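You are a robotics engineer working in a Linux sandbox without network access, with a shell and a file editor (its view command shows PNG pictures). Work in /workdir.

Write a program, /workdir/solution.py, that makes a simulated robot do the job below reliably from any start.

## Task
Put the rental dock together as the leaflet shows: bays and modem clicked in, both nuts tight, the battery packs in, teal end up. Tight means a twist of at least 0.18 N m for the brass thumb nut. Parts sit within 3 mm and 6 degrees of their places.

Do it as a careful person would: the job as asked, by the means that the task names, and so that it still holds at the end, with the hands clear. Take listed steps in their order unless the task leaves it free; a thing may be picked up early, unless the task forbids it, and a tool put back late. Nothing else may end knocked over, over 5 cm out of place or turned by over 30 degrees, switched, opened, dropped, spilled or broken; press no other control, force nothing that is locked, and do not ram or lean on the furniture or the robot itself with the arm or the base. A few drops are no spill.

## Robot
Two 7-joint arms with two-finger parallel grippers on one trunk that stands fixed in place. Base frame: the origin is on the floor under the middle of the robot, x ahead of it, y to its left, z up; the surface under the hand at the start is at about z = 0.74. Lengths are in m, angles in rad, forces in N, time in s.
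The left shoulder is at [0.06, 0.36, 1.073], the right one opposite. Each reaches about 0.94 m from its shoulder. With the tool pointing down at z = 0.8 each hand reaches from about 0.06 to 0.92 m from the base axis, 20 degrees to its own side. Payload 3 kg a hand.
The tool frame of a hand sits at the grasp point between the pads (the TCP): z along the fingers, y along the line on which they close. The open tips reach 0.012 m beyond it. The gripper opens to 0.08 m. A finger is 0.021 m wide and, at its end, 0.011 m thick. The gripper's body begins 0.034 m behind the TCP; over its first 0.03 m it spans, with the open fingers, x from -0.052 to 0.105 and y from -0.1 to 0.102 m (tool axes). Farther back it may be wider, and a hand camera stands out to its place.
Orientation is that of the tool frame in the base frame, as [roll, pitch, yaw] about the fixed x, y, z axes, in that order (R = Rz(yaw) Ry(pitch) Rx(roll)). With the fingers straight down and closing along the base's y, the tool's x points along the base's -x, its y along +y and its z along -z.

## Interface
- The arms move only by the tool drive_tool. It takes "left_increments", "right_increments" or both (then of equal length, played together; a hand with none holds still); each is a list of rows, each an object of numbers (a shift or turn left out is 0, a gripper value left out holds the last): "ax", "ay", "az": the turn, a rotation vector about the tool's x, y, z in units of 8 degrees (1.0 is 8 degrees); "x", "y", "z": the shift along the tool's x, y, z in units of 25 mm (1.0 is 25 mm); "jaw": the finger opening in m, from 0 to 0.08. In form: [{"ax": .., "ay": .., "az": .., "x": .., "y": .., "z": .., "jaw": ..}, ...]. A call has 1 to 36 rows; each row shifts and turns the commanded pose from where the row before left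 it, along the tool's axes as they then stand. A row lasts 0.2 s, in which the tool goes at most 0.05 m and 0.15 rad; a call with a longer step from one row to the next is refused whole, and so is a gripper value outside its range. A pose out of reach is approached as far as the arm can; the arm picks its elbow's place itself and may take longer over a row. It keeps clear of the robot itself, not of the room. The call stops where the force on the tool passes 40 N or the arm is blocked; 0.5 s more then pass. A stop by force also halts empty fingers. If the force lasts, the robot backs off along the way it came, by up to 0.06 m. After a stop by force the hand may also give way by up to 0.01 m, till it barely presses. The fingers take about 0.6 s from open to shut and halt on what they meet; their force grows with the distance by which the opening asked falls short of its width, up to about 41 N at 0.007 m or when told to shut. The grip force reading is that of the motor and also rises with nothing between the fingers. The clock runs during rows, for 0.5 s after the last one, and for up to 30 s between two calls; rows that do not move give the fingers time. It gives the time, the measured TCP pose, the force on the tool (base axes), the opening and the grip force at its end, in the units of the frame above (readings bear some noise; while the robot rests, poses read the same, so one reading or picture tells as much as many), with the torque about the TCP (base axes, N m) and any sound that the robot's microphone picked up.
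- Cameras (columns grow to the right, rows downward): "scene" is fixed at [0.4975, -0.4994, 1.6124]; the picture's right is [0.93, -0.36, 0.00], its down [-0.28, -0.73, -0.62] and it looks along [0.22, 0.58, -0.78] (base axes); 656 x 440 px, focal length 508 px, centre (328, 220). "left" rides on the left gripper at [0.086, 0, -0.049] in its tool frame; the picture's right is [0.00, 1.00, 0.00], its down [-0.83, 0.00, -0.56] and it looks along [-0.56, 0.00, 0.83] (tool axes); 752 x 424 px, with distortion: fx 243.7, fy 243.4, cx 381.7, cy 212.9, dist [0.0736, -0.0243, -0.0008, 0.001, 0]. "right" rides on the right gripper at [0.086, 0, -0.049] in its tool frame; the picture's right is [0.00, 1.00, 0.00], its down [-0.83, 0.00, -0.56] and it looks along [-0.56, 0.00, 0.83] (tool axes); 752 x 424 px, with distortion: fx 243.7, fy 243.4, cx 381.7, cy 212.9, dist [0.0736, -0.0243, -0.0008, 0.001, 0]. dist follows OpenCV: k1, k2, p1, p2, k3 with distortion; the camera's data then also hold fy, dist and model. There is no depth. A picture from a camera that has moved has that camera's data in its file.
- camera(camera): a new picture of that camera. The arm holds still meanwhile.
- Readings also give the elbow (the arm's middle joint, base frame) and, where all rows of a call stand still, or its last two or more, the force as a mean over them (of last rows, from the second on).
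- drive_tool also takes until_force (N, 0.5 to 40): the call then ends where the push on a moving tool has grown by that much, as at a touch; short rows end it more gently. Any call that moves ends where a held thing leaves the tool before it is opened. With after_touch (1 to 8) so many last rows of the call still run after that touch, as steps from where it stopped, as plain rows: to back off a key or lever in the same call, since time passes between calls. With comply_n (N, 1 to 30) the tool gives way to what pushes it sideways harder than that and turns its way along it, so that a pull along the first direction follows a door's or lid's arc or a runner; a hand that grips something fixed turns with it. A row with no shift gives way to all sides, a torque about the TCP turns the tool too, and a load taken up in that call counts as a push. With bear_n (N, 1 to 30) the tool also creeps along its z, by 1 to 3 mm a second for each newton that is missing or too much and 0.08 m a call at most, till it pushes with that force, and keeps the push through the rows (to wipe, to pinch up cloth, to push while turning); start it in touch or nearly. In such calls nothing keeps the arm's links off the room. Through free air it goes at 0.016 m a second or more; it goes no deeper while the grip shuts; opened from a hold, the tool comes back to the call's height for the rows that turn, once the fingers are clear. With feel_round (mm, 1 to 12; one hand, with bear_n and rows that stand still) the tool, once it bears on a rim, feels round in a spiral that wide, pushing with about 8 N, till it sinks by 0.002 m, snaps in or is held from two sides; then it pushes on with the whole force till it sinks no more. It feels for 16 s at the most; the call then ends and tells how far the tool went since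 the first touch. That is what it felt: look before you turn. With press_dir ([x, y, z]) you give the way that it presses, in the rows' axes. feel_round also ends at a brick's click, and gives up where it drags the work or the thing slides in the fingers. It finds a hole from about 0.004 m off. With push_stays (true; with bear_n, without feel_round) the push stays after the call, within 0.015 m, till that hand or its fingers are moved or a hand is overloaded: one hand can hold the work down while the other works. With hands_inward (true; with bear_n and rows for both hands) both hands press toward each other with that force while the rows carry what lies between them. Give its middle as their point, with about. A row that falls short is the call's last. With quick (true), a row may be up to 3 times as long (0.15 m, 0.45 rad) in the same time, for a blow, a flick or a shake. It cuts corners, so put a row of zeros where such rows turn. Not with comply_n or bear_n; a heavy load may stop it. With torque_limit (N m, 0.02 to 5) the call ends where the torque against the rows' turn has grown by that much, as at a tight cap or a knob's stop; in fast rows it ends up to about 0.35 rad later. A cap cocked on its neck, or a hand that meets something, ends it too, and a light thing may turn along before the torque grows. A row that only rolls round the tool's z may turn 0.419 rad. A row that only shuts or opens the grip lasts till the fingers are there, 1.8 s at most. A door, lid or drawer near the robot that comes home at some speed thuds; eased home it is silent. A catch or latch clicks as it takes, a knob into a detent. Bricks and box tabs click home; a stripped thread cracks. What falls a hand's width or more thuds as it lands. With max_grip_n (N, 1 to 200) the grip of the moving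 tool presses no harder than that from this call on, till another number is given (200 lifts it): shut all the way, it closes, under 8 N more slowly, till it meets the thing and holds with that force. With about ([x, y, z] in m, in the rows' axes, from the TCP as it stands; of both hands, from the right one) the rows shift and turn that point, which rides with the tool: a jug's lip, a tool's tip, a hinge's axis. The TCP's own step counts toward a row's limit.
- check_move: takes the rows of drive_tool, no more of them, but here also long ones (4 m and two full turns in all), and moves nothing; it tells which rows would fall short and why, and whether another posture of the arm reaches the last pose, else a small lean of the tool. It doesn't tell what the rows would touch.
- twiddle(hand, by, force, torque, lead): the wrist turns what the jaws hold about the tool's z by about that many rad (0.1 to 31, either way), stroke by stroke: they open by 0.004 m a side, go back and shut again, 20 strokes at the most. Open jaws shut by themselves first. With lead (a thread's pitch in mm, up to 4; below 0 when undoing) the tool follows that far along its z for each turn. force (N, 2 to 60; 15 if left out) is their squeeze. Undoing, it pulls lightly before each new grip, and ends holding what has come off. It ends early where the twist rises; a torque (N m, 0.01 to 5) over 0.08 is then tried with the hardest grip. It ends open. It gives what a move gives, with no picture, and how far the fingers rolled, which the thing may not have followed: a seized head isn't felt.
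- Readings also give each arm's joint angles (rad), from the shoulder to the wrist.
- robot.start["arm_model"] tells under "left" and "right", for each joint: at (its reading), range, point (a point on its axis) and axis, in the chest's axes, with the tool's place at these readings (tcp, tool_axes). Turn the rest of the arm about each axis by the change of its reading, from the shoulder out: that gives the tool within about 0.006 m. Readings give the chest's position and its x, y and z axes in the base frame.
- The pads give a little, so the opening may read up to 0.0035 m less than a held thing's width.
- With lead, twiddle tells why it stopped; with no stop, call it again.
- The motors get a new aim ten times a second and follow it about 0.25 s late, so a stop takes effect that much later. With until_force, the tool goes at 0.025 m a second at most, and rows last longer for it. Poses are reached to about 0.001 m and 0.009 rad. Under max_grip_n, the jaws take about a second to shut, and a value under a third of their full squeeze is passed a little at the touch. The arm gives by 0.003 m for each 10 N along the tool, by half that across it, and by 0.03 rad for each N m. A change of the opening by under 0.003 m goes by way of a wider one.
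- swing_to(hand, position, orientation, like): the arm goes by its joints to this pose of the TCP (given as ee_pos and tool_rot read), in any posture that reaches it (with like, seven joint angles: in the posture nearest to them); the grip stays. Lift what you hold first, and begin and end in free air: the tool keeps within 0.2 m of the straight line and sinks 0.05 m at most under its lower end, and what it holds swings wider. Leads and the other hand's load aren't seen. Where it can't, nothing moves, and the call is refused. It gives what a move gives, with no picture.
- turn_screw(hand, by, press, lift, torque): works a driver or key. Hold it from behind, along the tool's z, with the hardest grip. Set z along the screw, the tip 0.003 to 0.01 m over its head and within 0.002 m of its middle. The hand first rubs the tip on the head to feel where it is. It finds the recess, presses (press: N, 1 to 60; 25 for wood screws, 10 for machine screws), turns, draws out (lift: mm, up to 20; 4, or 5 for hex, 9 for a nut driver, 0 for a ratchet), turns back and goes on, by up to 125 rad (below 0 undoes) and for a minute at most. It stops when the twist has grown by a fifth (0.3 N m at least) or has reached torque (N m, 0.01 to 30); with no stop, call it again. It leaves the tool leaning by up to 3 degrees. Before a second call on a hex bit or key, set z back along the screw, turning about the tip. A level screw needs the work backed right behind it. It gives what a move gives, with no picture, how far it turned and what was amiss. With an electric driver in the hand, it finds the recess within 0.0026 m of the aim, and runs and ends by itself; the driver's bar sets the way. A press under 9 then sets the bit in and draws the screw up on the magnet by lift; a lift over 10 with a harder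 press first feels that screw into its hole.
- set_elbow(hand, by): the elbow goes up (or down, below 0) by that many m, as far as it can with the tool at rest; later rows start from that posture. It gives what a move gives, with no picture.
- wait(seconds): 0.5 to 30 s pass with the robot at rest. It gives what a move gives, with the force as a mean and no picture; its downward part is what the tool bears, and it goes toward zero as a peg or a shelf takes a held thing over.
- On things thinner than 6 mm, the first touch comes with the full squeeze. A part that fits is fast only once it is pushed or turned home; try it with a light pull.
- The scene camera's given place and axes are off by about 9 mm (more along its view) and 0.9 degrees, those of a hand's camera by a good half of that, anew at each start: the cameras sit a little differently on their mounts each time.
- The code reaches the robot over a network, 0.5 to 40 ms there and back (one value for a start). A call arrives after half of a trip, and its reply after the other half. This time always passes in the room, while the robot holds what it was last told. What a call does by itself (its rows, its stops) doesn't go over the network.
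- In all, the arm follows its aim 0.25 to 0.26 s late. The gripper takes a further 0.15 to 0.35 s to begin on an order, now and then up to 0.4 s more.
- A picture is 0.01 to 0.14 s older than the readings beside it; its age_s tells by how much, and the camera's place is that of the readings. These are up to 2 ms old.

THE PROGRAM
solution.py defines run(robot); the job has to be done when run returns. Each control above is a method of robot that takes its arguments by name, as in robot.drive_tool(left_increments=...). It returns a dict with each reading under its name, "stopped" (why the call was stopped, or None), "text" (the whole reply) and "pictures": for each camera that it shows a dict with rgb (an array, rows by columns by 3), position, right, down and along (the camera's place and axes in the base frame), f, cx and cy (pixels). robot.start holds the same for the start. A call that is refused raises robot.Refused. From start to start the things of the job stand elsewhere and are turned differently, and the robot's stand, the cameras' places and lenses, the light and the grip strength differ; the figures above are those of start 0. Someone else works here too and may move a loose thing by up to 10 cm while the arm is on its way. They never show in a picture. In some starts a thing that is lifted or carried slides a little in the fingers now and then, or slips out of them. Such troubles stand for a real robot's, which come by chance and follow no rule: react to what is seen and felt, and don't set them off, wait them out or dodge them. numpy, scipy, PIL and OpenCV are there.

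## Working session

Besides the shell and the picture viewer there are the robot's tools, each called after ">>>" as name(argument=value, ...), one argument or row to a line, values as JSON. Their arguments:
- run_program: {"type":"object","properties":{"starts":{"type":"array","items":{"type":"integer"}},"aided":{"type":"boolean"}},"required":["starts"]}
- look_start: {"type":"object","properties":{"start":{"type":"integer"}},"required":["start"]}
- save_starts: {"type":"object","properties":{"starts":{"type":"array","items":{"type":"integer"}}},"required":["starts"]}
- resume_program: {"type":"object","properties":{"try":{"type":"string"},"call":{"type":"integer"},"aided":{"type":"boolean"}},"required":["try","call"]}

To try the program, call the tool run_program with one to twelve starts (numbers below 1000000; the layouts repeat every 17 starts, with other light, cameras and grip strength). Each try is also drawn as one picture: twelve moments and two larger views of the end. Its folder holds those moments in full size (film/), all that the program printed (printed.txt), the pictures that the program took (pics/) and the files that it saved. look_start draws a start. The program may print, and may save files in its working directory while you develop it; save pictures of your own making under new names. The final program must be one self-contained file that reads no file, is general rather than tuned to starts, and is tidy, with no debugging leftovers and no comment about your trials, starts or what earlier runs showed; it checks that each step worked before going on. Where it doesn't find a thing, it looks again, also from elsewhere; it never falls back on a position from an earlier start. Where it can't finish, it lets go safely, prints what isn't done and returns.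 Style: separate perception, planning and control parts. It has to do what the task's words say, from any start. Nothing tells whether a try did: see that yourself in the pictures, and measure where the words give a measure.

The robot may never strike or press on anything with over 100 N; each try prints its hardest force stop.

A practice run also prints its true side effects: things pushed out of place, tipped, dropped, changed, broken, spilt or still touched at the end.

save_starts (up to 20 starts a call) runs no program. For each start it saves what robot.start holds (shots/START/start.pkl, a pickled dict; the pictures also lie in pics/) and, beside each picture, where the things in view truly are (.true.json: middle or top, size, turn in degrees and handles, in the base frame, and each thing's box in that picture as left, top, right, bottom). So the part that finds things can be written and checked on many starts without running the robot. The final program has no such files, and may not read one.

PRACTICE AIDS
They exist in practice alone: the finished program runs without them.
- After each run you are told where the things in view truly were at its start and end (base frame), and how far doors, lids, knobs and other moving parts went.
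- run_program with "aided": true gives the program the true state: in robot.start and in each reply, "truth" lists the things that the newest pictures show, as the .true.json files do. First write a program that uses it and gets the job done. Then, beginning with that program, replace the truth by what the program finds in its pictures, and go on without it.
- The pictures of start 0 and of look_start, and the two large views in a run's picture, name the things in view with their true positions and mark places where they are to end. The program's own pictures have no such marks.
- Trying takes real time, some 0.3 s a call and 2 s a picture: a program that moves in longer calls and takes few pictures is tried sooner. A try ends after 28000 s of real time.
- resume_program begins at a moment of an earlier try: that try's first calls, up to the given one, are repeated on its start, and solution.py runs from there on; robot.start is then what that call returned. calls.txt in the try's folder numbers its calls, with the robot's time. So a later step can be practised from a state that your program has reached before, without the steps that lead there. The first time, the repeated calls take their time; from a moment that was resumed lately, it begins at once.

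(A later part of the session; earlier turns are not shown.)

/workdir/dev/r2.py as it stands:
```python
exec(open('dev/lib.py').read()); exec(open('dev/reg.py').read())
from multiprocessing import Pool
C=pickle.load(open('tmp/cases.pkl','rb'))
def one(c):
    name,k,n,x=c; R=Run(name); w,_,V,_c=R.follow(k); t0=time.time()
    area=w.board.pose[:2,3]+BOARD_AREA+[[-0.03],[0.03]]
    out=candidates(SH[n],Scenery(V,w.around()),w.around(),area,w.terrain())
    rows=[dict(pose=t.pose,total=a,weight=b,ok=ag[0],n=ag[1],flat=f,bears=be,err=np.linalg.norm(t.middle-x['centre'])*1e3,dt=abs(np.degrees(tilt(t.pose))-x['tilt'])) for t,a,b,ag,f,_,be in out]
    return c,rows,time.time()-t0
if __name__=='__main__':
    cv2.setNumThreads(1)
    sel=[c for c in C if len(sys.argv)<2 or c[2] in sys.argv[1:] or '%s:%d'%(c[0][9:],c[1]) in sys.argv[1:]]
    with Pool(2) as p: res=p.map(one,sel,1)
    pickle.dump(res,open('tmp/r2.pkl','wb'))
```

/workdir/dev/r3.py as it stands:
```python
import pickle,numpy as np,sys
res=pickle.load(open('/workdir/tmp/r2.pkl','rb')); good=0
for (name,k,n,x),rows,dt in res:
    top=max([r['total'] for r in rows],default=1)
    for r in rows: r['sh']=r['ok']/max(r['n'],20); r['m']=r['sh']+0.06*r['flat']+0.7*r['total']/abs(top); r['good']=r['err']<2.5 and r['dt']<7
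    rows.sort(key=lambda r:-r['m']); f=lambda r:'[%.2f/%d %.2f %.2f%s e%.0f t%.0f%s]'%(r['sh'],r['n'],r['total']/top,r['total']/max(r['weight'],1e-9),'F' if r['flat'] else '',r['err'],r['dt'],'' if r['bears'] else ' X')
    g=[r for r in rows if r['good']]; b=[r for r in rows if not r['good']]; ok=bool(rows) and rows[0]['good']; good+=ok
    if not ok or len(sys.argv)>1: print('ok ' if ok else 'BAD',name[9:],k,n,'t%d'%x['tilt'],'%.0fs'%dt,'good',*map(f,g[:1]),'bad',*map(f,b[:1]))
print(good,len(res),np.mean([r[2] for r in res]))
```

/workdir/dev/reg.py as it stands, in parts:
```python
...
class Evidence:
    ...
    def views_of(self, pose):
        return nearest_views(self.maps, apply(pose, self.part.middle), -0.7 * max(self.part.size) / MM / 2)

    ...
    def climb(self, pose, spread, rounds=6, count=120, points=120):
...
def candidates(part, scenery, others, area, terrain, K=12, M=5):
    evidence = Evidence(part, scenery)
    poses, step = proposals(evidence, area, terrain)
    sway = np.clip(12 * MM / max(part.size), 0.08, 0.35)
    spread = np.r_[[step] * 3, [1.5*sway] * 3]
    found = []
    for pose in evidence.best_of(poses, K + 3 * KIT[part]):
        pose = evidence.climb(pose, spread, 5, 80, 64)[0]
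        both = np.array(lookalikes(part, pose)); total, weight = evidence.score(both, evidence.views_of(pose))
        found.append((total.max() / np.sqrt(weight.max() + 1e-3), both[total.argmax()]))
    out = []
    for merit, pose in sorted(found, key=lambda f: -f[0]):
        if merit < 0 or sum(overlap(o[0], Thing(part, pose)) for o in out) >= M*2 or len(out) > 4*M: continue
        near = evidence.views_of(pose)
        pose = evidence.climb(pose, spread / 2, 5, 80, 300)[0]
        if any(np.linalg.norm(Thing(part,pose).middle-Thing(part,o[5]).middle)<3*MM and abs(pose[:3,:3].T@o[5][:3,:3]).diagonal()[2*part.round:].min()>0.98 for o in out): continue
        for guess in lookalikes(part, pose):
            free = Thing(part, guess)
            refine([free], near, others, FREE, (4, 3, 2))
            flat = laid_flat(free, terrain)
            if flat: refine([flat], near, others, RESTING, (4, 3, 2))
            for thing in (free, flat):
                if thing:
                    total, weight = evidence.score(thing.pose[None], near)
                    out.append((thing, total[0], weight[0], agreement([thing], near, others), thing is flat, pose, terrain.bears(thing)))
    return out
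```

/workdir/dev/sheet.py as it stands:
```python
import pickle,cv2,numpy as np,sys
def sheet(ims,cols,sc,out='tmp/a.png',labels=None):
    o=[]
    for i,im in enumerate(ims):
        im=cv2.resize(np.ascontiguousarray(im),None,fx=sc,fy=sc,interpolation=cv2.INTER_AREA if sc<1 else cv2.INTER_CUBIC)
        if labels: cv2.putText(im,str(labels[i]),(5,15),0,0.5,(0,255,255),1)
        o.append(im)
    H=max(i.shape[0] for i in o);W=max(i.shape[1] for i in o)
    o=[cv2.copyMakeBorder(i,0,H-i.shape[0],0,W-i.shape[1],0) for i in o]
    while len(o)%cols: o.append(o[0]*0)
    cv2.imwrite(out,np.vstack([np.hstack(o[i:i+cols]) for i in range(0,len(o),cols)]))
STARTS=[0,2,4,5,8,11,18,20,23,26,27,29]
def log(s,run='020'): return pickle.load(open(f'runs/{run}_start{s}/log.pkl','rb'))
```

```bash
cd /workdir && python - <<'E'
import re
s=open('dev/reg.py').read()
s=s.replace("        near = evidence.views_of(pose)\n        pose = evidence.climb(pose, spread / 2, 5, 80, 300)[0]\n","        pose = evidence.climb(pose, spread / 2, 5, 80, 300)[0]\n        near = evidence.views_of(pose)\n        if not near: continue\n")
open('dev/reg.py','w').write(s)
E
cat dev/lib.py | head -80; export OMP_NUM_THREADS=1 OPENBLAS_NUM_THREADS=1; time python dev/r2.py && python dev/r3.py all
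```

```text
import glob,pickle,sys,time,os
for f in sorted(glob.glob('/workdir/src/[0-4]*.py')): exec(compile(open(f).read(),f,'exec'))
sys.path.insert(0,'/workdir/dev')
from sheet import sheet,STARTS,log
np.set_printoptions(suppress=True,linewidth=200,precision=2)
def toolpose(r,h):
    T=shift(r[h+'_ee_pos']); T[:3,:3]=Rotation.from_euler('xyz',r[h+'_tool_rot']).as_matrix(); return T
def mkview(e,cams):
    h=e[1]; v=View(e[2]['pictures'][h],cams[h],[Thing(finger_shape(e[3][h+'_width'],1.5),toolpose(e[3],h))]); v.hand=h; v.name=e[0]; v.truth=e[2].get('truth'); v.tool=toolpose(e[3],h); return v
def vec(T): return np.r_[T[:3,3]*1e3,np.degrees(Rotation.from_matrix(T[:3,:3]).as_rotvec())]
def overlay(v,things,others=(),sc=2,crop=None,match=True):
    im=cv2.resize((255*(np.clip(v.rgb,0,255)/255)**0.8).astype(np.uint8)[...,::-1],None,fx=sc,fy=sc,interpolation=cv2.INTER_CUBIC)
    allp=[]
    for t in things:
        l=outline(t,v,[o for o in list(things)+list(others) if o is not t]); o,f=find_edges(v,l,2); allp+=list(l.pixels)
        for p,ok in zip(l.pixels,f&(abs(o)<1)): cv2.circle(im,tuple(int(x) for x in np.round(((p+0.5)*sc-0.5)*4)),5,(0,255,0) if ok else (0,0,255),-1,cv2.LINE_AA,2)
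    if crop:
        if not allp: allp=[v.project(things[0].middle)]
        c=(np.min(allp,0)+np.max(allp,0))/2*sc; im=cv2.getRectSubPix(im,crop,(round(c[0])+.5,round(c[1])+.5))
    return im[::-1,::-1]
def tru(T,name): return [t for t in T if name in t['name']]
from scipy.spatial import cKDTree
def edge_points(shape,pose,eye):
    edges=shape.edges
    to_eye = unit(apply(inverse(pose), eye) - edges.point)
    corner = edges.first + edges.second
    a,b = dot(edges.first, to_eye) > 0, dot(edges.second, to_eye) > 0
    across = unit(np.cross(edges.along, to_eye)); across[dot(across, corner) < 0] *= -1
    return apply(pose, edges.point + edges.radius[:, None] * np.where((a&b)[:,None], unit(corner), across))
def measure(mk,P,groups,free,pspread=(1,1,1,1,1,1),vsig=None,iters=5,reach=2,sig=1.0,verbose=True):
    """groups: list of (thing, views, others). per-group pose, optional per-view pose, shared shape params"""
    P=dict(P); P0=dict(P); keys=list(free); K=len(keys)
    for it in range(iters):
        S=mk(P); Sd=[mk({**P,k:P[k]+1e-4}) for k in keys]; sg=[1]*K
        for i,k in enumerate(keys):
            if len(Sd[i].edges.point)!=len(S.edges.point): Sd[i]=mk({**P,k:P[k]-1e-4}); sg[i]=-1
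        H=np.eye(K)/sig**2; g=-np.array([P[k]-P0[k] for k in keys])/sig**2; back=[]; allr=[]
        for thing,views,others in groups:
            thing.shape=S; n=6+(6*len(views) if vsig is not None else 0); A=[];B=[];r=[]
            for j,v in enumerate(views):
                l=outline(thing,v,others); o,f=find_edges(v,l,reach)
                if not f.any(): continue
                pts,px,nn,o=l.points[f],l.pixels[f],l.normals[f],o[f]; eye=v.pose[:3,3]; nn=nn/dot(nn,nn)[:,None]
                E=edge_points(S,thing.pose,eye); idx=cKDTree(E).query(pts)[1]
                G=np.stack([dot(v.project(pts+1e-5*a)-px,nn)/1e-5 for a in (X,Y,Z)],-1)
                A.append(np.stack([dot(G,edge_points(s,thing.pose,eye)[idx]-E[idx])/1e-4*q for s,q in zip(Sd,sg)],-1) if K else np.zeros((len(o),0)))
                b=np.zeros((len(o),n)); b[:,:3]=G*1e-3; b[:,3:6]=np.cross(pts-thing.middle,G)*np.pi/180
                if vsig is not None:
                    R=v.pose[:3,:3]; b[:,6+6*j:9+6*j]=-G@R*1e-3; b[:,9+6*j:12+6*j]=-np.cross(pts-eye,G)@R*np.pi/180
                B.append(b); r.append(o)
            if not r: back.append(None); continue
            A=np.vstack(A);B=np.vstack(B);r=np.concatenate(r); w=1/(1+(r/(0.45*reach))**2)**2; allr.append(r)
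            pri=np.r_[np.array(pspread,float)**-2,np.tile(np.array(vsig,float)**-2,len(views)) if vsig is not None else []]
            x0=np.r_[np.zeros(6),np.concatenate([getattr(v,'dev',np.zeros(6)) for v in views]) if vsig is not None else []]
            C=np.linalg.inv(B.T@(B*w[:,None])+np.diag(pri)); AB=A.T@(B*w[:,None]); gb=B.T@(w*r)-pri*x0
            H+=A.T@(A*w[:,None])-AB@C@AB.T; g+=A.T@(w*r)-AB@C@gb; back.append((C,AB,gb))
        d=np.linalg.solve(H,g) if K else np.zeros(0)
        for k,x in zip(keys,d): P[k]+=x
        sc=np.array([1e-3]*3+[np.pi/180]*3)
        for (thing,views,others),bk in zip(groups,back):
            if bk is None: continue
            C,AB,gb=bk; x=C@(gb-AB.T@d); m=shift(thing.middle)
            thing.pose=m@nudge(x[:6]*sc)@inverse(m)@thing.pose
            if vsig is not None:
                for j,v in enumerate(views):
                    v.dev=getattr(v,'dev',np.zeros(6))+x[6+6*j:12+6*j]; v.reported=v.reported@nudge(x[6+6*j:12+6*j]*sc)
        r=np.concatenate(allr)
        if verbose: print(it,len(r),'median',np.median(abs(r)).round(3),'<1px',(abs(r)<1).mean().round(3))
    if verbose: print({k:round(float(P[k]),2) for k in keys})
    for g_ in groups: g_[0].shape=mk(P)
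    return P
def dataset(starts=STARTS,run='020'):
    M=pickle.load(open('/workdir/tmp/mounts.pkl','rb')); D={}
    for s in starts:
        L=log(s,run); cams={h:Camera() for h in ('left','right')}
        for h in cams: cams[h].mount=M[s][h]
        V=[mkview(e,cams) for e in L[1:] if e[1]!='scene']
        T=L[0][2]['truth']; c=tru(T,'case')[0]['centre']
        D[s]=dict(V=V,cams=cams,T=T,true=shift([c[0],c[1],0.748]),L=L)
    return D
ok  54 5 bay t0 4s good [0.92/826 1.00 0.63F e1 t0] bad [0.97/444 0.71 0.42F e1 t180]
ok  54 20 bay t80 4s good [0.93/264 0.97 0.89 e1 t2] bad [0.89/272 1.00 0.90 e1 t17]
ok  54 34 bay t90 3s good [0.98/529 0.99 0.88F e1 t0] bad [0.62/429 0.96 0.91 e4 t15 X]
ok  54 71 bay t180 2s good [0.89/466 1.00 0.83F e1 t0] bad [0.43/516 0.87 0.87 e7 t72 X]
BAD 55 5 bay t58 3s good [0.90/472 0.95 0.34 e1 t0] bad [0.91/466 1.00 0.35 e1 t63]
ok  56 14 bay t40 3s good [0.94/724 1.00 0.50 e1 t0] bad [0.91/409 0.84 0.42 e1 t100]
BAD 56 28 bay t0 3s good [0.82/904 0.98 0.58F e1 t0] bad [0.94/428 0.81 0.51F e1 t180]
ok  56 44 modem t3 4s good [0.72/300 0.98 0.42 e1 t1] bad [0.57/287 1.00 0.44 e1 t11]
BAD 56 79 nut t0 4s good [0.57/366 0.96 0.48 e1 t5] bad [0.58/366 0.96 0.48 e1 t8]
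ok  56 95 sign t4 3s good [0.94/329 1.00 0.37 e1 t0] bad [0.58/282 0.73 0.27 e1 t172]
ok  57 4 bay t86 2s good [0.99/456 1.00 0.87 e1 t1] bad [0.99/434 1.00 0.88 e1 t8]
ok  57 18 bay t90 2s good [0.96/549 1.00 0.73 e1 t0] bad [0.19/552 0.78 0.63 e7 t10]
ok  57 37 bay t90 2s good [0.89/543 0.99 0.88F e2 t0] bad [0.67/460 0.97 0.82 e5 t38]
ok  57 64 cover t0 4s good [0.85/1473 1.00 0.81F e1 t0] bad [0.91/1118 0.88 0.81 e20 t180]
ok  57 86 nut t0 4s good [0.84/370 0.99 0.65F e1 t0] bad [0.63/440 1.00 0.64 e5 t177]
ok  57 96 nut t136 3s good [0.79/360 1.00 0.82 e1 t3] bad [0.74/285 0.96 0.81 e3 t92]
ok  57 135 sign t4 4s good [0.85/336 1.00 0.45 e1 t0] bad [0.55/306 0.81 0.41 e4 t173]
ok  57 148 pack t0 2s good [0.95/369 1.00 0.23 e1 t0] bad [0.69/281 -0.94 -0.21 e2 t180]
BAD 57 180 pack t95 3s good bad [0.81/396 0.55 0.71 e279 t91]
ok  57 197 pack t98 3s good [0.57/732 1.00 0.35 e1 t1] bad [0.56/670 0.87 0.32 e3 t4]
BAD 57 206 pack t0 3s good [0.54/404 1.00 0.61F e2 t0] bad [0.72/380 0.95 0.64 e3 t2]
BAD 57 292 pack t0 3s good bad [0.78/356 1.00 0.45 e152 t97]
ok  58 13 bay t0 2s good [0.74/890 0.98 0.77F e1 t0] bad [0.81/474 0.88 0.68F e1 t180]
BAD 58 27 bay t72 3s good bad [0.84/523 1.00 0.63 e2 t35]
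ok  58 50 cover t42 4s good [0.83/947 1.00 0.64 e1 t0] bad [0.32/442 0.43 0.57F e45 t42 X]
BAD 58 75 nut t46 3s good bad [0.42/297 0.98 0.49 e9 t34 X]
BAD 58 91 sign t3 2s good bad [0.49/183 1.00 0.27 e39 t166 X]
BAD 58 96 pack t0 3s good [0.70/379 0.91 0.50F e1 t0] bad [0.75/390 1.00 0.57 e3 t3]
ok  58 133 pack t0 1s good [0.84/376 1.00 0.21F e2 t0] bad [0.75/268 -0.88 -0.18 e3 t178]
ok  58 156 pack t90 3s good [0.62/660 1.00 0.79F e2 t0] bad [0.59/309 0.69 0.75F e47 t0 X]
ok  59 5 bay t90 2s good [0.95/568 1.00 0.85F e0 t0] bad [0.71/306 0.98 0.84 e1 t50 X]
ok  59 21 bay t1 3s good [0.87/749 1.00 0.24 e1 t1] bad [0.67/754 0.93 0.22F e3 t1]
ok  59 35 bay t90 2s good [0.91/479 1.00 0.89F e1 t0] bad
ok  59 59 modem t0 3s good [0.84/281 1.00 0.93F e2 t0] bad [0.61/363 0.74 0.66 e10 t177 X]
ok  59 80 cover t17 5s good [0.82/1394 1.00 0.34 e1 t0] bad [0.31/1423 0.64 0.22 e3 t4]
BAD 59 121 pack t0 2s good bad [0.40/17 0.89 0.07 e408 t81 X]
BAD 60 16 bay t1 2s good bad [0.68/776 1.00 0.22 e9 t18]
ok  60 30 bay t0 3s good [0.94/362 0.94 0.53F e2 t0] bad [0.82/354 1.00 0.57 e4 t178]
ok  60 94 cover t0 2s good [0.81/916 0.99 0.13F e1 t0] bad [0.13/341 0.06 0.08 e77 t75 X]
ok  60 99 nut t0 3s good [0.94/367 0.98 0.71F e1 t0] bad [0.67/457 1.00 0.70 e6 t178 X]
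BAD 60 122 sign t97 3s good bad [0.55/18 0.99 0.17 e30 t40 X]
ok  60 140 pack t1 2s good [0.81/406 0.99 0.06 e2 t1 X] bad [0.51/415 1.00 0.08F e7 t1 X]
BAD 60 169 pack t0 2s good bad [0.00/0 1.00 0.51 e346 t106 X]
ok  61 5 bay t0 2s good [0.94/700 0.99 0.51F e1 t0] bad [0.81/462 0.82 0.41F e1 t180]
BAD 61 21 bay t1 2s good bad [0.73/151 0.41 0.09 e46 t149 X]
ok  61 37 bay t90 2s good [0.86/195 0.99 0.84F e1 t0] bad [0.78/143 0.95 0.83 e0 t50 X]
BAD 61 61 modem t90 2s good bad [0.67/174 1.00 0.50 e11 t78 X]
ok  61 70 modem t180 3s good [0.71/410 1.00 0.66F e1 t0] bad [0.66/253 0.82 0.61 e9 t176 X]
ok  61 96 cover t0 2s good [0.75/899 1.00 0.16F e0 t0] bad [0.45/20 0.00 0.22F e317 t0 X]
ok  61 112 nut t0 3s good [0.53/365 1.00 0.50 e1 t3] bad [0.40/438 1.00 0.47 e5 t177]
ok  61 120 nut t0 3s good [0.90/372 1.00 0.81F e1 t0] bad [0.75/343 0.85 0.72 e2 t24]
BAD 61 161 pack t0 1s good bad [0.67/36 1.00 0.21 e483 t6 X]
BAD 61 267 pack t0 2s good bad [0.83/266 1.00 0.02 e89 t1 X]
35 53 2.807089126335
real	1m19.150s
user	2m23.839s
sys	0m9.126s
```

```bash
cd /workdir && sed -n 80,140p dev/lib.py; cat dev/see.py; cat dev/r1.py; cat dev/hook.py; cat dev/drop.py; cat dev/ed.py; cat mk.py
```

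```text
    return D
def bundle(mk,P,groups,free,pspread=(1,1,1,1,1,1),vsig=(.2,.2,.2,.03,.03,.03),isig=(3,3,3,3,.02),iters=5,reach=2,sig=1.0,verbose=True):
    """like measure but with per camera mount + intrinsics"""
    P=dict(P); P0=dict(P); keys=list(free); K=len(keys); sc=np.array([1e-3]*3+[np.pi/180]*3)
    for it in range(iters):
        S=mk(P); Sd=[mk({**P,k:P[k]+1e-4}) for k in keys]; sg=[1]*K
        for i,k in enumerate(keys):
            if len(Sd[i].edges.point)!=len(S.edges.point): Sd[i]=mk({**P,k:P[k]-1e-4}); sg[i]=-1
        H=np.eye(K)/sig**2; g=-np.array([P[k]-P0[k] for k in keys])/sig**2; back=[]; allr=[]
        for thing,views,others in groups:
            cams=list(dict.fromkeys(v.camera for v in views))
            thing.shape=S; n=6+6*len(views)+11*len(cams); A=[];B=[];r=[]; c0=6+6*len(views)
            for j,v in enumerate(views):
                l=outline(thing,v,others); o,f=find_edges(v,l,reach)
                if not f.any(): continue
                pts,px,nn,o=l.points[f],l.pixels[f],l.normals[f],o[f]; eye=v.pose[:3,3]; nn=nn/dot(nn,nn)[:,None]
                E=edge_points(S,thing.pose,eye); idx=cKDTree(E).query(pts)[1]
                G=np.stack([dot(v.project(pts+1e-5*a)-px,nn)/1e-5 for a in (X,Y,Z)],-1)
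                A.append(np.stack([dot(G,edge_points(s,thing.pose,eye)[idx]-E[idx])/1e-4*q for s,q in zip(Sd,sg)],-1) if K else np.zeros((len(o),0)))
                b=np.zeros((len(o),n)); b[:,:3]=G*1e-3; b[:,3:6]=np.cross(pts-thing.middle,G)*np.pi/180
                R=v.pose[:3,:3]; b[:,6+6*j:9+6*j]=-G@R*1e-3; b[:,9+6*j:12+6*j]=-np.cross(pts-eye,G)@R*np.pi/180
                k=c0+11*cams.index(v.camera); b[:,k:k+6]=b[:,6+6*j:12+6*j]
                u=(px-v.centre)/v.focal
                b[:,k+6]=dot(u,nn); b[:,k+7]=u[:,1]*nn[:,1]*0.01; b[:,k+8:k+10]=nn; b[:,k+10]=dot(u,nn)*dot(u,u)*v.focal[0]
                B.append(b); r.append(o)
            A=np.vstack(A);B=np.vstack(B);r=np.concatenate(r); w=1/(1+(r/(0.45*reach))**2)**2; allr.append(r)
            pri=np.r_[np.array(pspread,float)**-2,np.tile(np.array(vsig,float)**-2,len(views)),np.tile(np.r_[[10]*3,[1]*3,isig]**-2.,len(cams))]
            x0=np.r_[np.zeros(6),np.concatenate([getattr(v,'dev',np.zeros(6)) for v in views]),np.concatenate([np.r_[np.zeros(6),getattr(c,'dev',np.zeros(5))] for c in cams])]
            C=np.linalg.inv(B.T@(B*w[:,None])+np.diag(pri)); AB=A.T@(B*w[:,None]); gb=B.T@(w*r)-pri*x0
            H+=A.T@(A*w[:,None])-AB@C@AB.T; g+=A.T@(w*r)-AB@C@gb; back.append((C,AB,gb,cams,c0))
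        d=np.linalg.solve(H,g) if K else np.zeros(0)
        for k,x in zip(keys,d): P[k]+=x
        for (thing,views,others),bk in zip(groups,back):
            C,AB,gb,cams,c0=bk; x=C@(gb-AB.T@d); m=shift(thing.middle)
            thing.pose=m@nudge(x[:6]*sc)@inverse(m)@thing.pose
            for j,v in enumerate(views):
                v.dev=getattr(v,'dev',np.zeros(6))+x[6+6*j:12+6*j]; v.reported=v.reported@nudge(x[6+6*j:12+6*j]*sc)
                y=x[c0+11*cams.index(v.camera):][6:11]; v.focal=v.focal+y[0]+[0,0.01*y[1]]; v.centre=v.centre+y[2:4]; v.distortion=v.distortion+[y[4],0,0,0,0]
            for j,c in enumerate(cams):
                y=x[c0+11*j:][:11]; c.mount=c.mount@nudge(y[:6]*sc); c.dev=getattr(c,'dev',np.zeros(5))+y[6:]
        r=np.concatenate(allr)
        if verbose and it in(0,iters-1): print(it,len(r),'median',np.median(abs(r)).round(3),'<1px',(abs(r)<1).mean().round(3))
    if verbose: print({k:round(float(P[k]),2) for k in keys})
    for g_ in groups: g_[0].shape=mk(P)
    return P
def truth_things(d,S):
    out={}
    off=d.get('off',np.zeros(3))
    for t in d['T']:
        k=[k for k in ('case','cover','bay','plug','nut','sign','pack') if k in t['name']]
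        if not k: continue
        k={'plug':'modem'}.get(k[0],k[0]); sh=S[k]
        c=np.array(t['centre'],float); 
        th=Thing(sh,shift([c[0],c[1],t['foot_top_z'][0]]+off)@turn(Z*np.radians(t['yaw']+90))); th.tilt=t['tilt']
        out.setdefault(k,[]).append(th)
    out['board']=[Thing(S['board'],d['true']@shift(off))]
    return out
def shapes(): return {k:globals()[k.upper()] for k in ('case','cover','bay','modem','nut','sign','pack','board')}
def scenes(D,S):
    for d in D.values():
        case=Thing(S['case'],d['true'].copy()); refine(case,d['V'],[],np.array([.002,.002,.002,1e-4,1e-4,.01]),(2,2))
# see.py RUN:k:part ... : crops of a stock-taking's views round the true place of the unknown part
exec(open('dev/falls.py').read().replace("__name__=='__main__'","False"))
sc=float(os.environ.get('SC',2)); W,H=map(int,os.environ.get('WH','400,340').split(',')); ims=[];lab=[]; N=int(os.environ.get('N',3))
for a in sys.argv[1:]:
    name,k,part=a.split(':'); R=Run(name if '_' in name else '029_start'+name); k=int(k); w,out=unknown(R,k); x=[x for n,x in out if n==part][0]
    V=nearest_views(R.follow(k)[2],np.array(x['centre']),0,N)
    for v in (V*N)[:N]:
        im=cv2.resize((255*(np.clip(v.rgb,0,255)/255)**0.8).astype(np.uint8)[...,::-1],None,fx=sc,fy=sc,interpolation=cv2.INTER_CUBIC)
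        c=v.project(np.array(x['centre']))*sc; ims.append(cv2.getRectSubPix(im,(W,H),(round(c[0])+.5,round(c[1])+.5))[::-1,::-1]); lab.append(a)
sheet(ims,1600//W//N*N,1,labels=lab)
exec(open('dev/falls.py').read().replace("__name__=='__main__'","False")); exec(open('dev/reg.py').read())
ims=[];lab=[]; sc=float(os.environ.get('SC',1.5)); W,H=260,200
for a in sys.argv[1:]:
    name,k,part=a.split(':'); R=Run('029_start'+name); k=int(k); w,out=unknown(R,k); x=[x for n,x in out if n==part][-1]
    V=nearest_views(R.follow(k)[2],np.array(x['centre']),0,3)[:2]; t0=time.time(); S=Scenery(V,w.around()); t1=time.time(); E=Evidence(SH[part],S); print(a,'%.1f %.1f'%(t1-t0,time.time()-t1))
    for v in V:
        o=E.maps[v][0]; m=o.max(0); im=np.dstack([np.clip(-m,0,2)*60,np.clip(o[-1],0,2)*127,np.clip(o[0],0,2)*127]).astype(np.uint8)
        im=cv2.resize(im,None,fx=2*sc,fy=2*sc,interpolation=cv2.INTER_NEAREST); c=v.project(np.array(x['centre']))*sc
        raw=cv2.resize(v.rgb.clip(0,255).astype(np.uint8)[...,::-1],None,fx=sc,fy=sc)
        for i in (raw,im): ims.append(cv2.getRectSubPix(i,(W,H),(round(c[0])+.5,round(c[1])+.5))[::-1,::-1]); lab.append(a)
sheet(ims,8,0.76,labels=lab)

# ---------------- dev hook ----------------
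import pickle as _pk, time as _tm, traceback as _tb, base64 as _b64
_S=dict(calls=0,pics=0,truth=[],job=None,log=[],views={},follows=[],states=[],t0=_tm.time())
_SH={'case':CASE,'cover':COVER,'bay':BAY,'modem':MODEM,'nut':NUT,'sign':SIGN,'pack':PACK,'board':BOARD}
_NM={v:k for k,v in _SH.items()}
def _log(*a):
    j=_S['job']; _S['log'].append('%4d %5.0f '%(_S['calls'],j.link.readings['clock'] if j else 0)+' '.join(str(x) for x in a))
def _f(v,n=1): return '('+' '.join('%.*f'%(n,x) for x in v)+')'
def _err(t):
    nm={'modem':'plug'}.get(_NM[t.shape],_NM[t.shape]); c=[x for x in _S['truth'] if x['name'].endswith(nm)]
    if not c: return ''
    x=min(c,key=lambda x:np.linalg.norm(np.array(x['centre'])-t.middle))
    dy=0 if t.shape.round else np.degrees(wrap(heading(t.pose)-np.radians(x['yaw']+90),np.pi if t.shape.half_turn else 2*np.pi))
    return 'err%s y%.0f tilt%.1f/%s'%(_f((t.middle-x['centre'])*1e3),dy,np.degrees(tilt(t.pose)),x['tilt'])
class _Robot:
    def __init__(s,r): s.r=r; s.start=r.start; s.Refused=r.Refused
    def __getattr__(s,n):
        def f(**k):
            try: rep=getattr(s.r,n)(**k)
            except s.r.Refused as e: _log('REFUSED',n,e); raise
            _S['calls']+=1
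            if n=='camera': _S['pics']+=1; _S['truth']=rep.get('truth',[])
            elif n=='check_move':
                if 'every row is in' not in rep['text']: _log('check',rep['text'][:200])
            else:
                h='left' if 'left_increments' in k else 'right'; heard=[l for l in rep['text'].split('\n') if 'heard' in l]
                if 'feel_round' in k: _log('   FEEL',[l for l in rep['text'].split('\n') if not l.startswith(('left_','right_','chest','clock'))])
                if rep['stopped'] or heard or k.get('until_force',6) not in (6,7) or 'bear_n' in k or k.get('torque_limit')==0.12: _log('  ',n[:5],h[0],' '.join('%s=%s'%(a[:5],b) for a,b in k.items() if 'incr' not in a and a!='press_dir'),_f(rep[h+'_ee_pos'],4),'F',_f(rep[h+'_wrist_force']),'T%.2f'%rep[h+'_ft_torque'][2],'w',rep[h+'_width'],(rep['stopped'] or '')[:130].replace('stopped in ','').split(';')[0].replace(' (left hand)','').replace(' (right hand)','').replace('the force on the tool changed by as much as was asked','touch'),*heard)
            return rep
        return f
def _wrap(cls,name,before=None,after=None):
    g=getattr(cls,name)
    def f(self,*a,**k):
        c=before(self,*a,**k) if before else None
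        try: r=g(self,*a,**k)
        except Trouble as e:
            if not getattr(e,'seen',0): _log('TROUBLE in',name,e); e.seen=1
            raise
        if after: after(self,r,c,*a,**k)
        return r
    setattr(cls,name,f)
def _snap(w): return dict(board=w.board.pose,case=w.case.pose,loose=[(_NM[t.shape],t.pose) for t in w.loose],built={k:(_NM[t.shape],t.pose) for k,t in w.built.items()})
def _view(s,v,c,pic):
    v.id=len(_S['views']); v.tool=s.pose
    _S['views'][v.id]=dict(side=s.side,pic=_S['pics'],data={k:x for k,x in pic.items() if k!='rgb'},tool=s.pose,opening=s.opening,gain=s.camera.gain,truth=_S['truth'])
_wrap(Arm,'view',after=_view)
def _fb(w,t,views,spread=None,frame=None): return dict(world=_snap(w),index=w.around().index(t),views=[v.id for v in views],spread=spread,frame=frame,before=t.pose,calls=_S['calls'])
def _fa(w,r,c,t,views,spread=None,frame=None):
    c.update(ok=r,after=t.pose); _S['follows'].append(c); g=[t,*w.built.values()] if t is w.case else [t]
    a=agreement(g,views,[o for o in w.around() if o not in g]); m=t.shape.middle
    _log('   follow#%d'%(len(_S['follows'])-1),_NM[t.shape],'held' if frame is not None else '','ok' if r else 'LOST','%.2f/%d'%(a[0]/max(a[1],1),a[1]),'d',_f((apply(t.pose,m)-apply(c['before'],m))*1e3),_f(np.degrees(rotation_between(c['before'],t.pose))),_err(t))
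_wrap(World,'follow',_fb,_fa)
def _sa(w,r,c,views):
    _S['follows'].append(dict(stock=True,world=c[1],views=[v.id for v in views]))
    _log('stock#%d'%(len(_S['follows'])-1),len(views),'views %.0fs'%(_tm.time()-c[0]),'missing',[p.name for p in w.missing()])
    tr=_S['truth']; _S['truth']=[x for v in views for x in _S['views'][v.id]['truth']]
    for t in [w.case]+w.loose:
        if t not in c[2]: _log('      ',_NM[t.shape],_f(t.middle,3),'%.2f'%share([t],views,w.around(t)),_err(t))
    _S['truth']=tr
_wrap(World,'take_stock',lambda w,v:(_tm.time(),_snap(w),list(w.loose)),_sa)
_wrap(World,'spot_case',lambda *a:_tm.time(),lambda w,r,c,v:_log('spot',r,r and _err(w.case),'%.0fs'%(_tm.time()-c)))
_wrap(World,'calibrate',None,lambda w,r,c,v,v2:_log('calib',r,_err(w.case),_f([share([w.case],[x for x in v if x.camera is a.camera],[]) for a in _S['job'].arms.values()],2)))
def _adv(j,step,*a):
    _S['step']=step
    _S['states'].append(dict(calls=_S['calls'],step=step.name,world=_snap(j.world),mounts={h:(a.camera.mount,a.camera.gain) for h,a in j.arms.items()},done=list(j.done))); _log('==',step.name,'state',len(_S['states'])-1,'real %.0f'%(_tm.time()-_S['t0']))
_wrap(Job,'advance',_adv)
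def _ch(j,t,c,step):
    a,b=t.thing.pose@t.grasp.pose,t.goal@t.grasp.pose; _log('plan',t.side,t.thing.shape.name,'direct' if t.final else 'RELAY to '+_f(t.goal[:3,3],3)+' t%.0f'%np.degrees(tilt(t.goal)),'from',_f(t.thing.middle,3),'t%.0f w%.0f o%.0f lean %.1f/%.1f yaw %.1f/%.1f'%(np.degrees(tilt(t.thing.pose)),t.grasp.width*1e3,t.opening*1e3,lean(a),lean(b),hand_yaw(t.side,a),hand_yaw(t.side,b)),'cost %.2f %.0fs'%(t.grasp.cost,_tm.time()-c))
_wrap(Job,'choose',lambda *a:_tm.time(),_ch)
_wrap(Job,'inspect',None,lambda j,r,c,a,t:_log('   inspect',_f((t.middle-apply(j.world.goal(_S['step']),t.shape.middle))*1e3),'tilt %.1f'%np.degrees(tilt(t.pose))))
_wrap(Arm,'take',None,lambda a,r,c,*x:_log('   took',a.opening,a.reading('grasp_force')))
_wrap(Arm,'screw',lambda a,s,h:_log('   screw',a.side,len(s),'lean %.1f h %.1f'%(lean(s[0]),h*1e3)),lambda a,r,c,*x:_log('   twist',r))
_wrap(Job,'hunt',lambda j,place=None:_log('hunt',place))
for _n in ('approach','pick','lower','insert','set_down','tighten','free_hands','survey','review','leave'): _wrap(Job,_n)
_wrap(Job,'__init__',None,lambda j,r,c,robot:_S.update(job=j))
def _restore(w,s):
    w.board=Thing(BOARD,s['board']); w.case=Thing(CASE,s['case']); w.loose=[Thing(_SH[n],p) for n,p in s['loose']]; w.built={k:Thing(_SH[n],p) for k,(n,p) in s['built'].items()}
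_run=run
_RESUME=None; _STOP=None
def run(robot):
    global STEPS
    if _RESUME:
        st=_pk.loads(_b64.b64decode(_RESUME)); STEPS=[s for s in STEPS if s.name not in st['done']]; _S['calls']=st['calls']
        def survey(j):
            _restore(j.world,st['world'])
            for h,a in j.arms.items(): a.camera.mount,a.camera.gain=st['mounts'][h]
        Job.survey=survey
    if _STOP: Job.review=lambda j:None
    if _STOP: STEPS=STEPS[:[s.name for s in STEPS].index(_STOP)+1]
    try: _run(_Robot(robot))
    except Exception: _log(_tb.format_exc()); raise
    finally:
        _log('end real %.0f'%(_tm.time()-_S['t0']))
        open('dev.txt','w').write('\n'.join(_S['log'])+'\n')
        _pk.dump(dict(views=_S['views'],follows=_S['follows'],states=_S['states'],mounts={h:a.camera.mount for h,a in _S['job'].arms.items()}),open('dev.pkl','wb'))

# ---- injected drops (practice only) ----
_D=dict(left=None,rng=None,count={})
_PROB={'bay':0.6,'modem':0.9,'cover':0.9,'nut':0.7,'sign':0.9,'pack':0.7}
_take,_drive=Arm.take,Arm.drive
def _t(a,thing,grasp):
    _take(a,thing,grasp)
    if _D['rng'] is None: _D['rng']=np.random.default_rng(int(np.asarray(a.link.robot.start['pictures']['scene']['rgb'],float).sum())%100000+_SEED)
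    n=_S['step'].name; _D['left']=None
    if n not in _D['count'] and _D['rng'].random()<_PROB[thing.shape.name]: _D['left']=int(_D['rng'].integers(5,34))
    _D['count'][n]=1
def _d(a,rows,**o):
    if a.load and _D['left'] is not None:
        lift=o.get('until_force')==7
        k=0 if o and not lift else _D['left']
        if k<len(rows) and k<36:
            _D['left']=None; rows=[dict(r) for r in rows[:36]]
            if o and not lift: rows=[{}]
            rows[k]['jaw']=float(min(a.opening+0.006,0.08)); _log('INJECT drop at row',k,'of',len(rows),'lift' if lift else 'hover' if o else 'travel',_f(a.load.middle,3))
            _drive(a,rows+[{}]*3,**o); return _drive(a,[{'jaw':0.0}])
        _D['left']-=len(rows)
    return _drive(a,rows,**o)
Arm.take,Arm.drive=_t,_d
Job.tighten=lambda j,step:None
_co=Job.carry_out
def _c(j,step):
    try: _co(j,step)
    except Trouble as e:
        _log('GAVE UP',step.name)
        if step.part in (BAY,COVER): raise
        j.free_hands()
        bad=[t for t in j.world.loose if t.shape is step.part and tilt(t.pose)>0.2]
        KIT[step.part]-=(step.part in j.world.missing())
Job.carry_out=_c
Job.review=lambda j:None
_SEED=0
K,P,L,C,J=['/workdir/src/'+x for x in ('10_kit.py','20_perception.py','30_planning.py','40_control.py','50_job.py')]
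G,H='/workdir/src/00_geometry.py','/workdir/dev/hook.py'
def sub(f,a,b):
    s=open(f).read(); assert s.count(a)==1,(f,s.count(a),a); open(f,'w').write(s.replace(a,b))
def between_(f,a,b,new):
    """replace from the start of a up to (not including) b"""
    s=open(f).read(); assert s.count(a)==1,(f,s.count(a),a); i=s.index(a); j=s.index(b,i+1) if b else len(s); open(f,'w').write(s[:i]+new+s[j:])
import sys,glob,pickle,base64
# mk.py final | dev [stop=NAME] [resume=RUNDIR:STATE] [extra=FILE]
s=''.join(open(f).read() for f in sorted(glob.glob('/workdir/src/*.py')))
o=dict(a.split('=') for a in sys.argv[2:])
if sys.argv[1]=='dev':
    s+=open('/workdir/dev/hook.py').read()
    if 'stop' in o: s+='_STOP=%r\n'%o['stop']
    if 'resume' in o:
        d,k=o['resume'].split(':'); st=pickle.load(open(f'/workdir/runs/{d}/dev.pkl','rb'))['states'][int(k)]
        s+='_RESUME=%r\n'%base64.b64encode(pickle.dumps(st)); print('resume at call',st['calls'],st['step'])
    if 'extra' in o: s+=open(o['extra']).read()
open('/workdir/solution.py','w').write(s); exec(compile(s,'solution.py','exec'),{})
```

```bash
cd /workdir && SC=2 WH=260,220 N=3 python dev/see.py 55:5:bay 58:27:bay 57:180:pack 58:75:nut 60:122:sign 61:61:modem 60:16:bay 61:21:bay 58:91:sign 61:267:pack
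```

```text
(no output)
```

View /workdir/tmp/a.png

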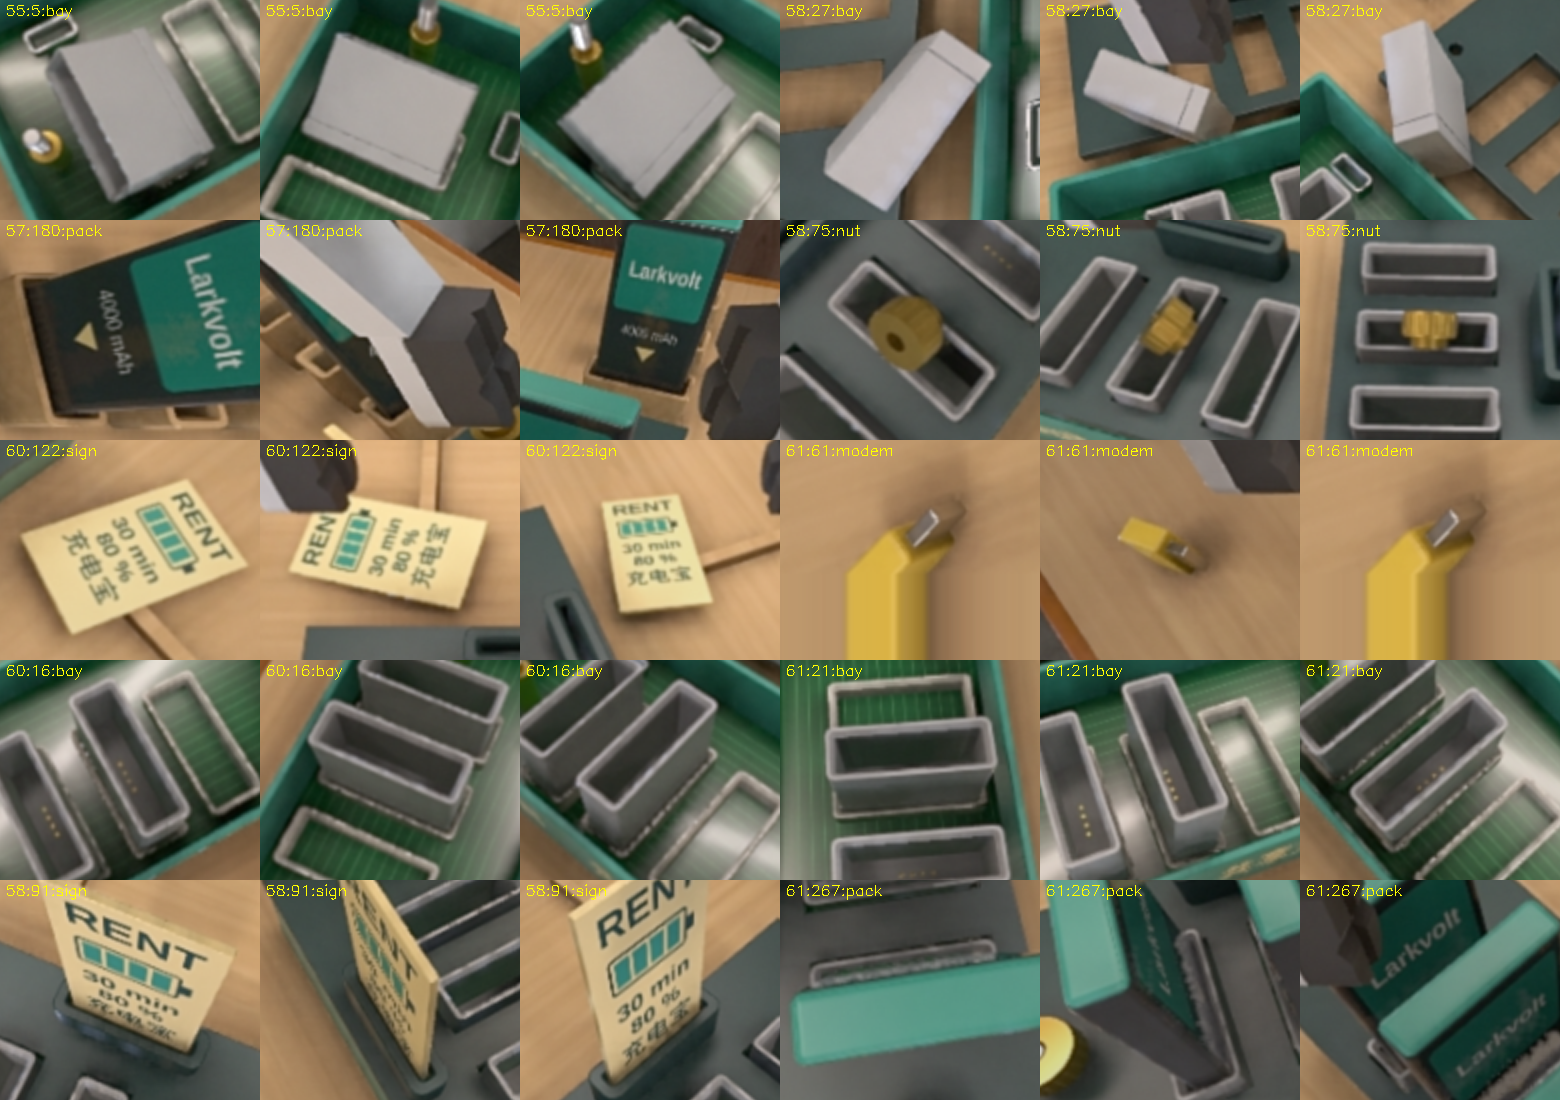

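```bash
cd /workdir && export OMP_NUM_THREADS=1; python dev/r1.py 57:180:pack 58:75:nut 60:122:sign 57:292:pack 58:91:sign 56:95:sign 60:16:bay 55:5:bay 61:96:cover 57:197:pack
```

```text
57:180:pack 0.3 0.8
58:75:nut 0.6 0.9
60:122:sign 1.0 0.7
57:292:pack 0.2 0.0
58:91:sign 0.2 0.0
56:95:sign 0.4 0.0
60:16:bay 0.2 0.6
55:5:bay 0.2 0.0
61:96:cover 0.2 0.8
57:197:pack 0.2 0.0
```

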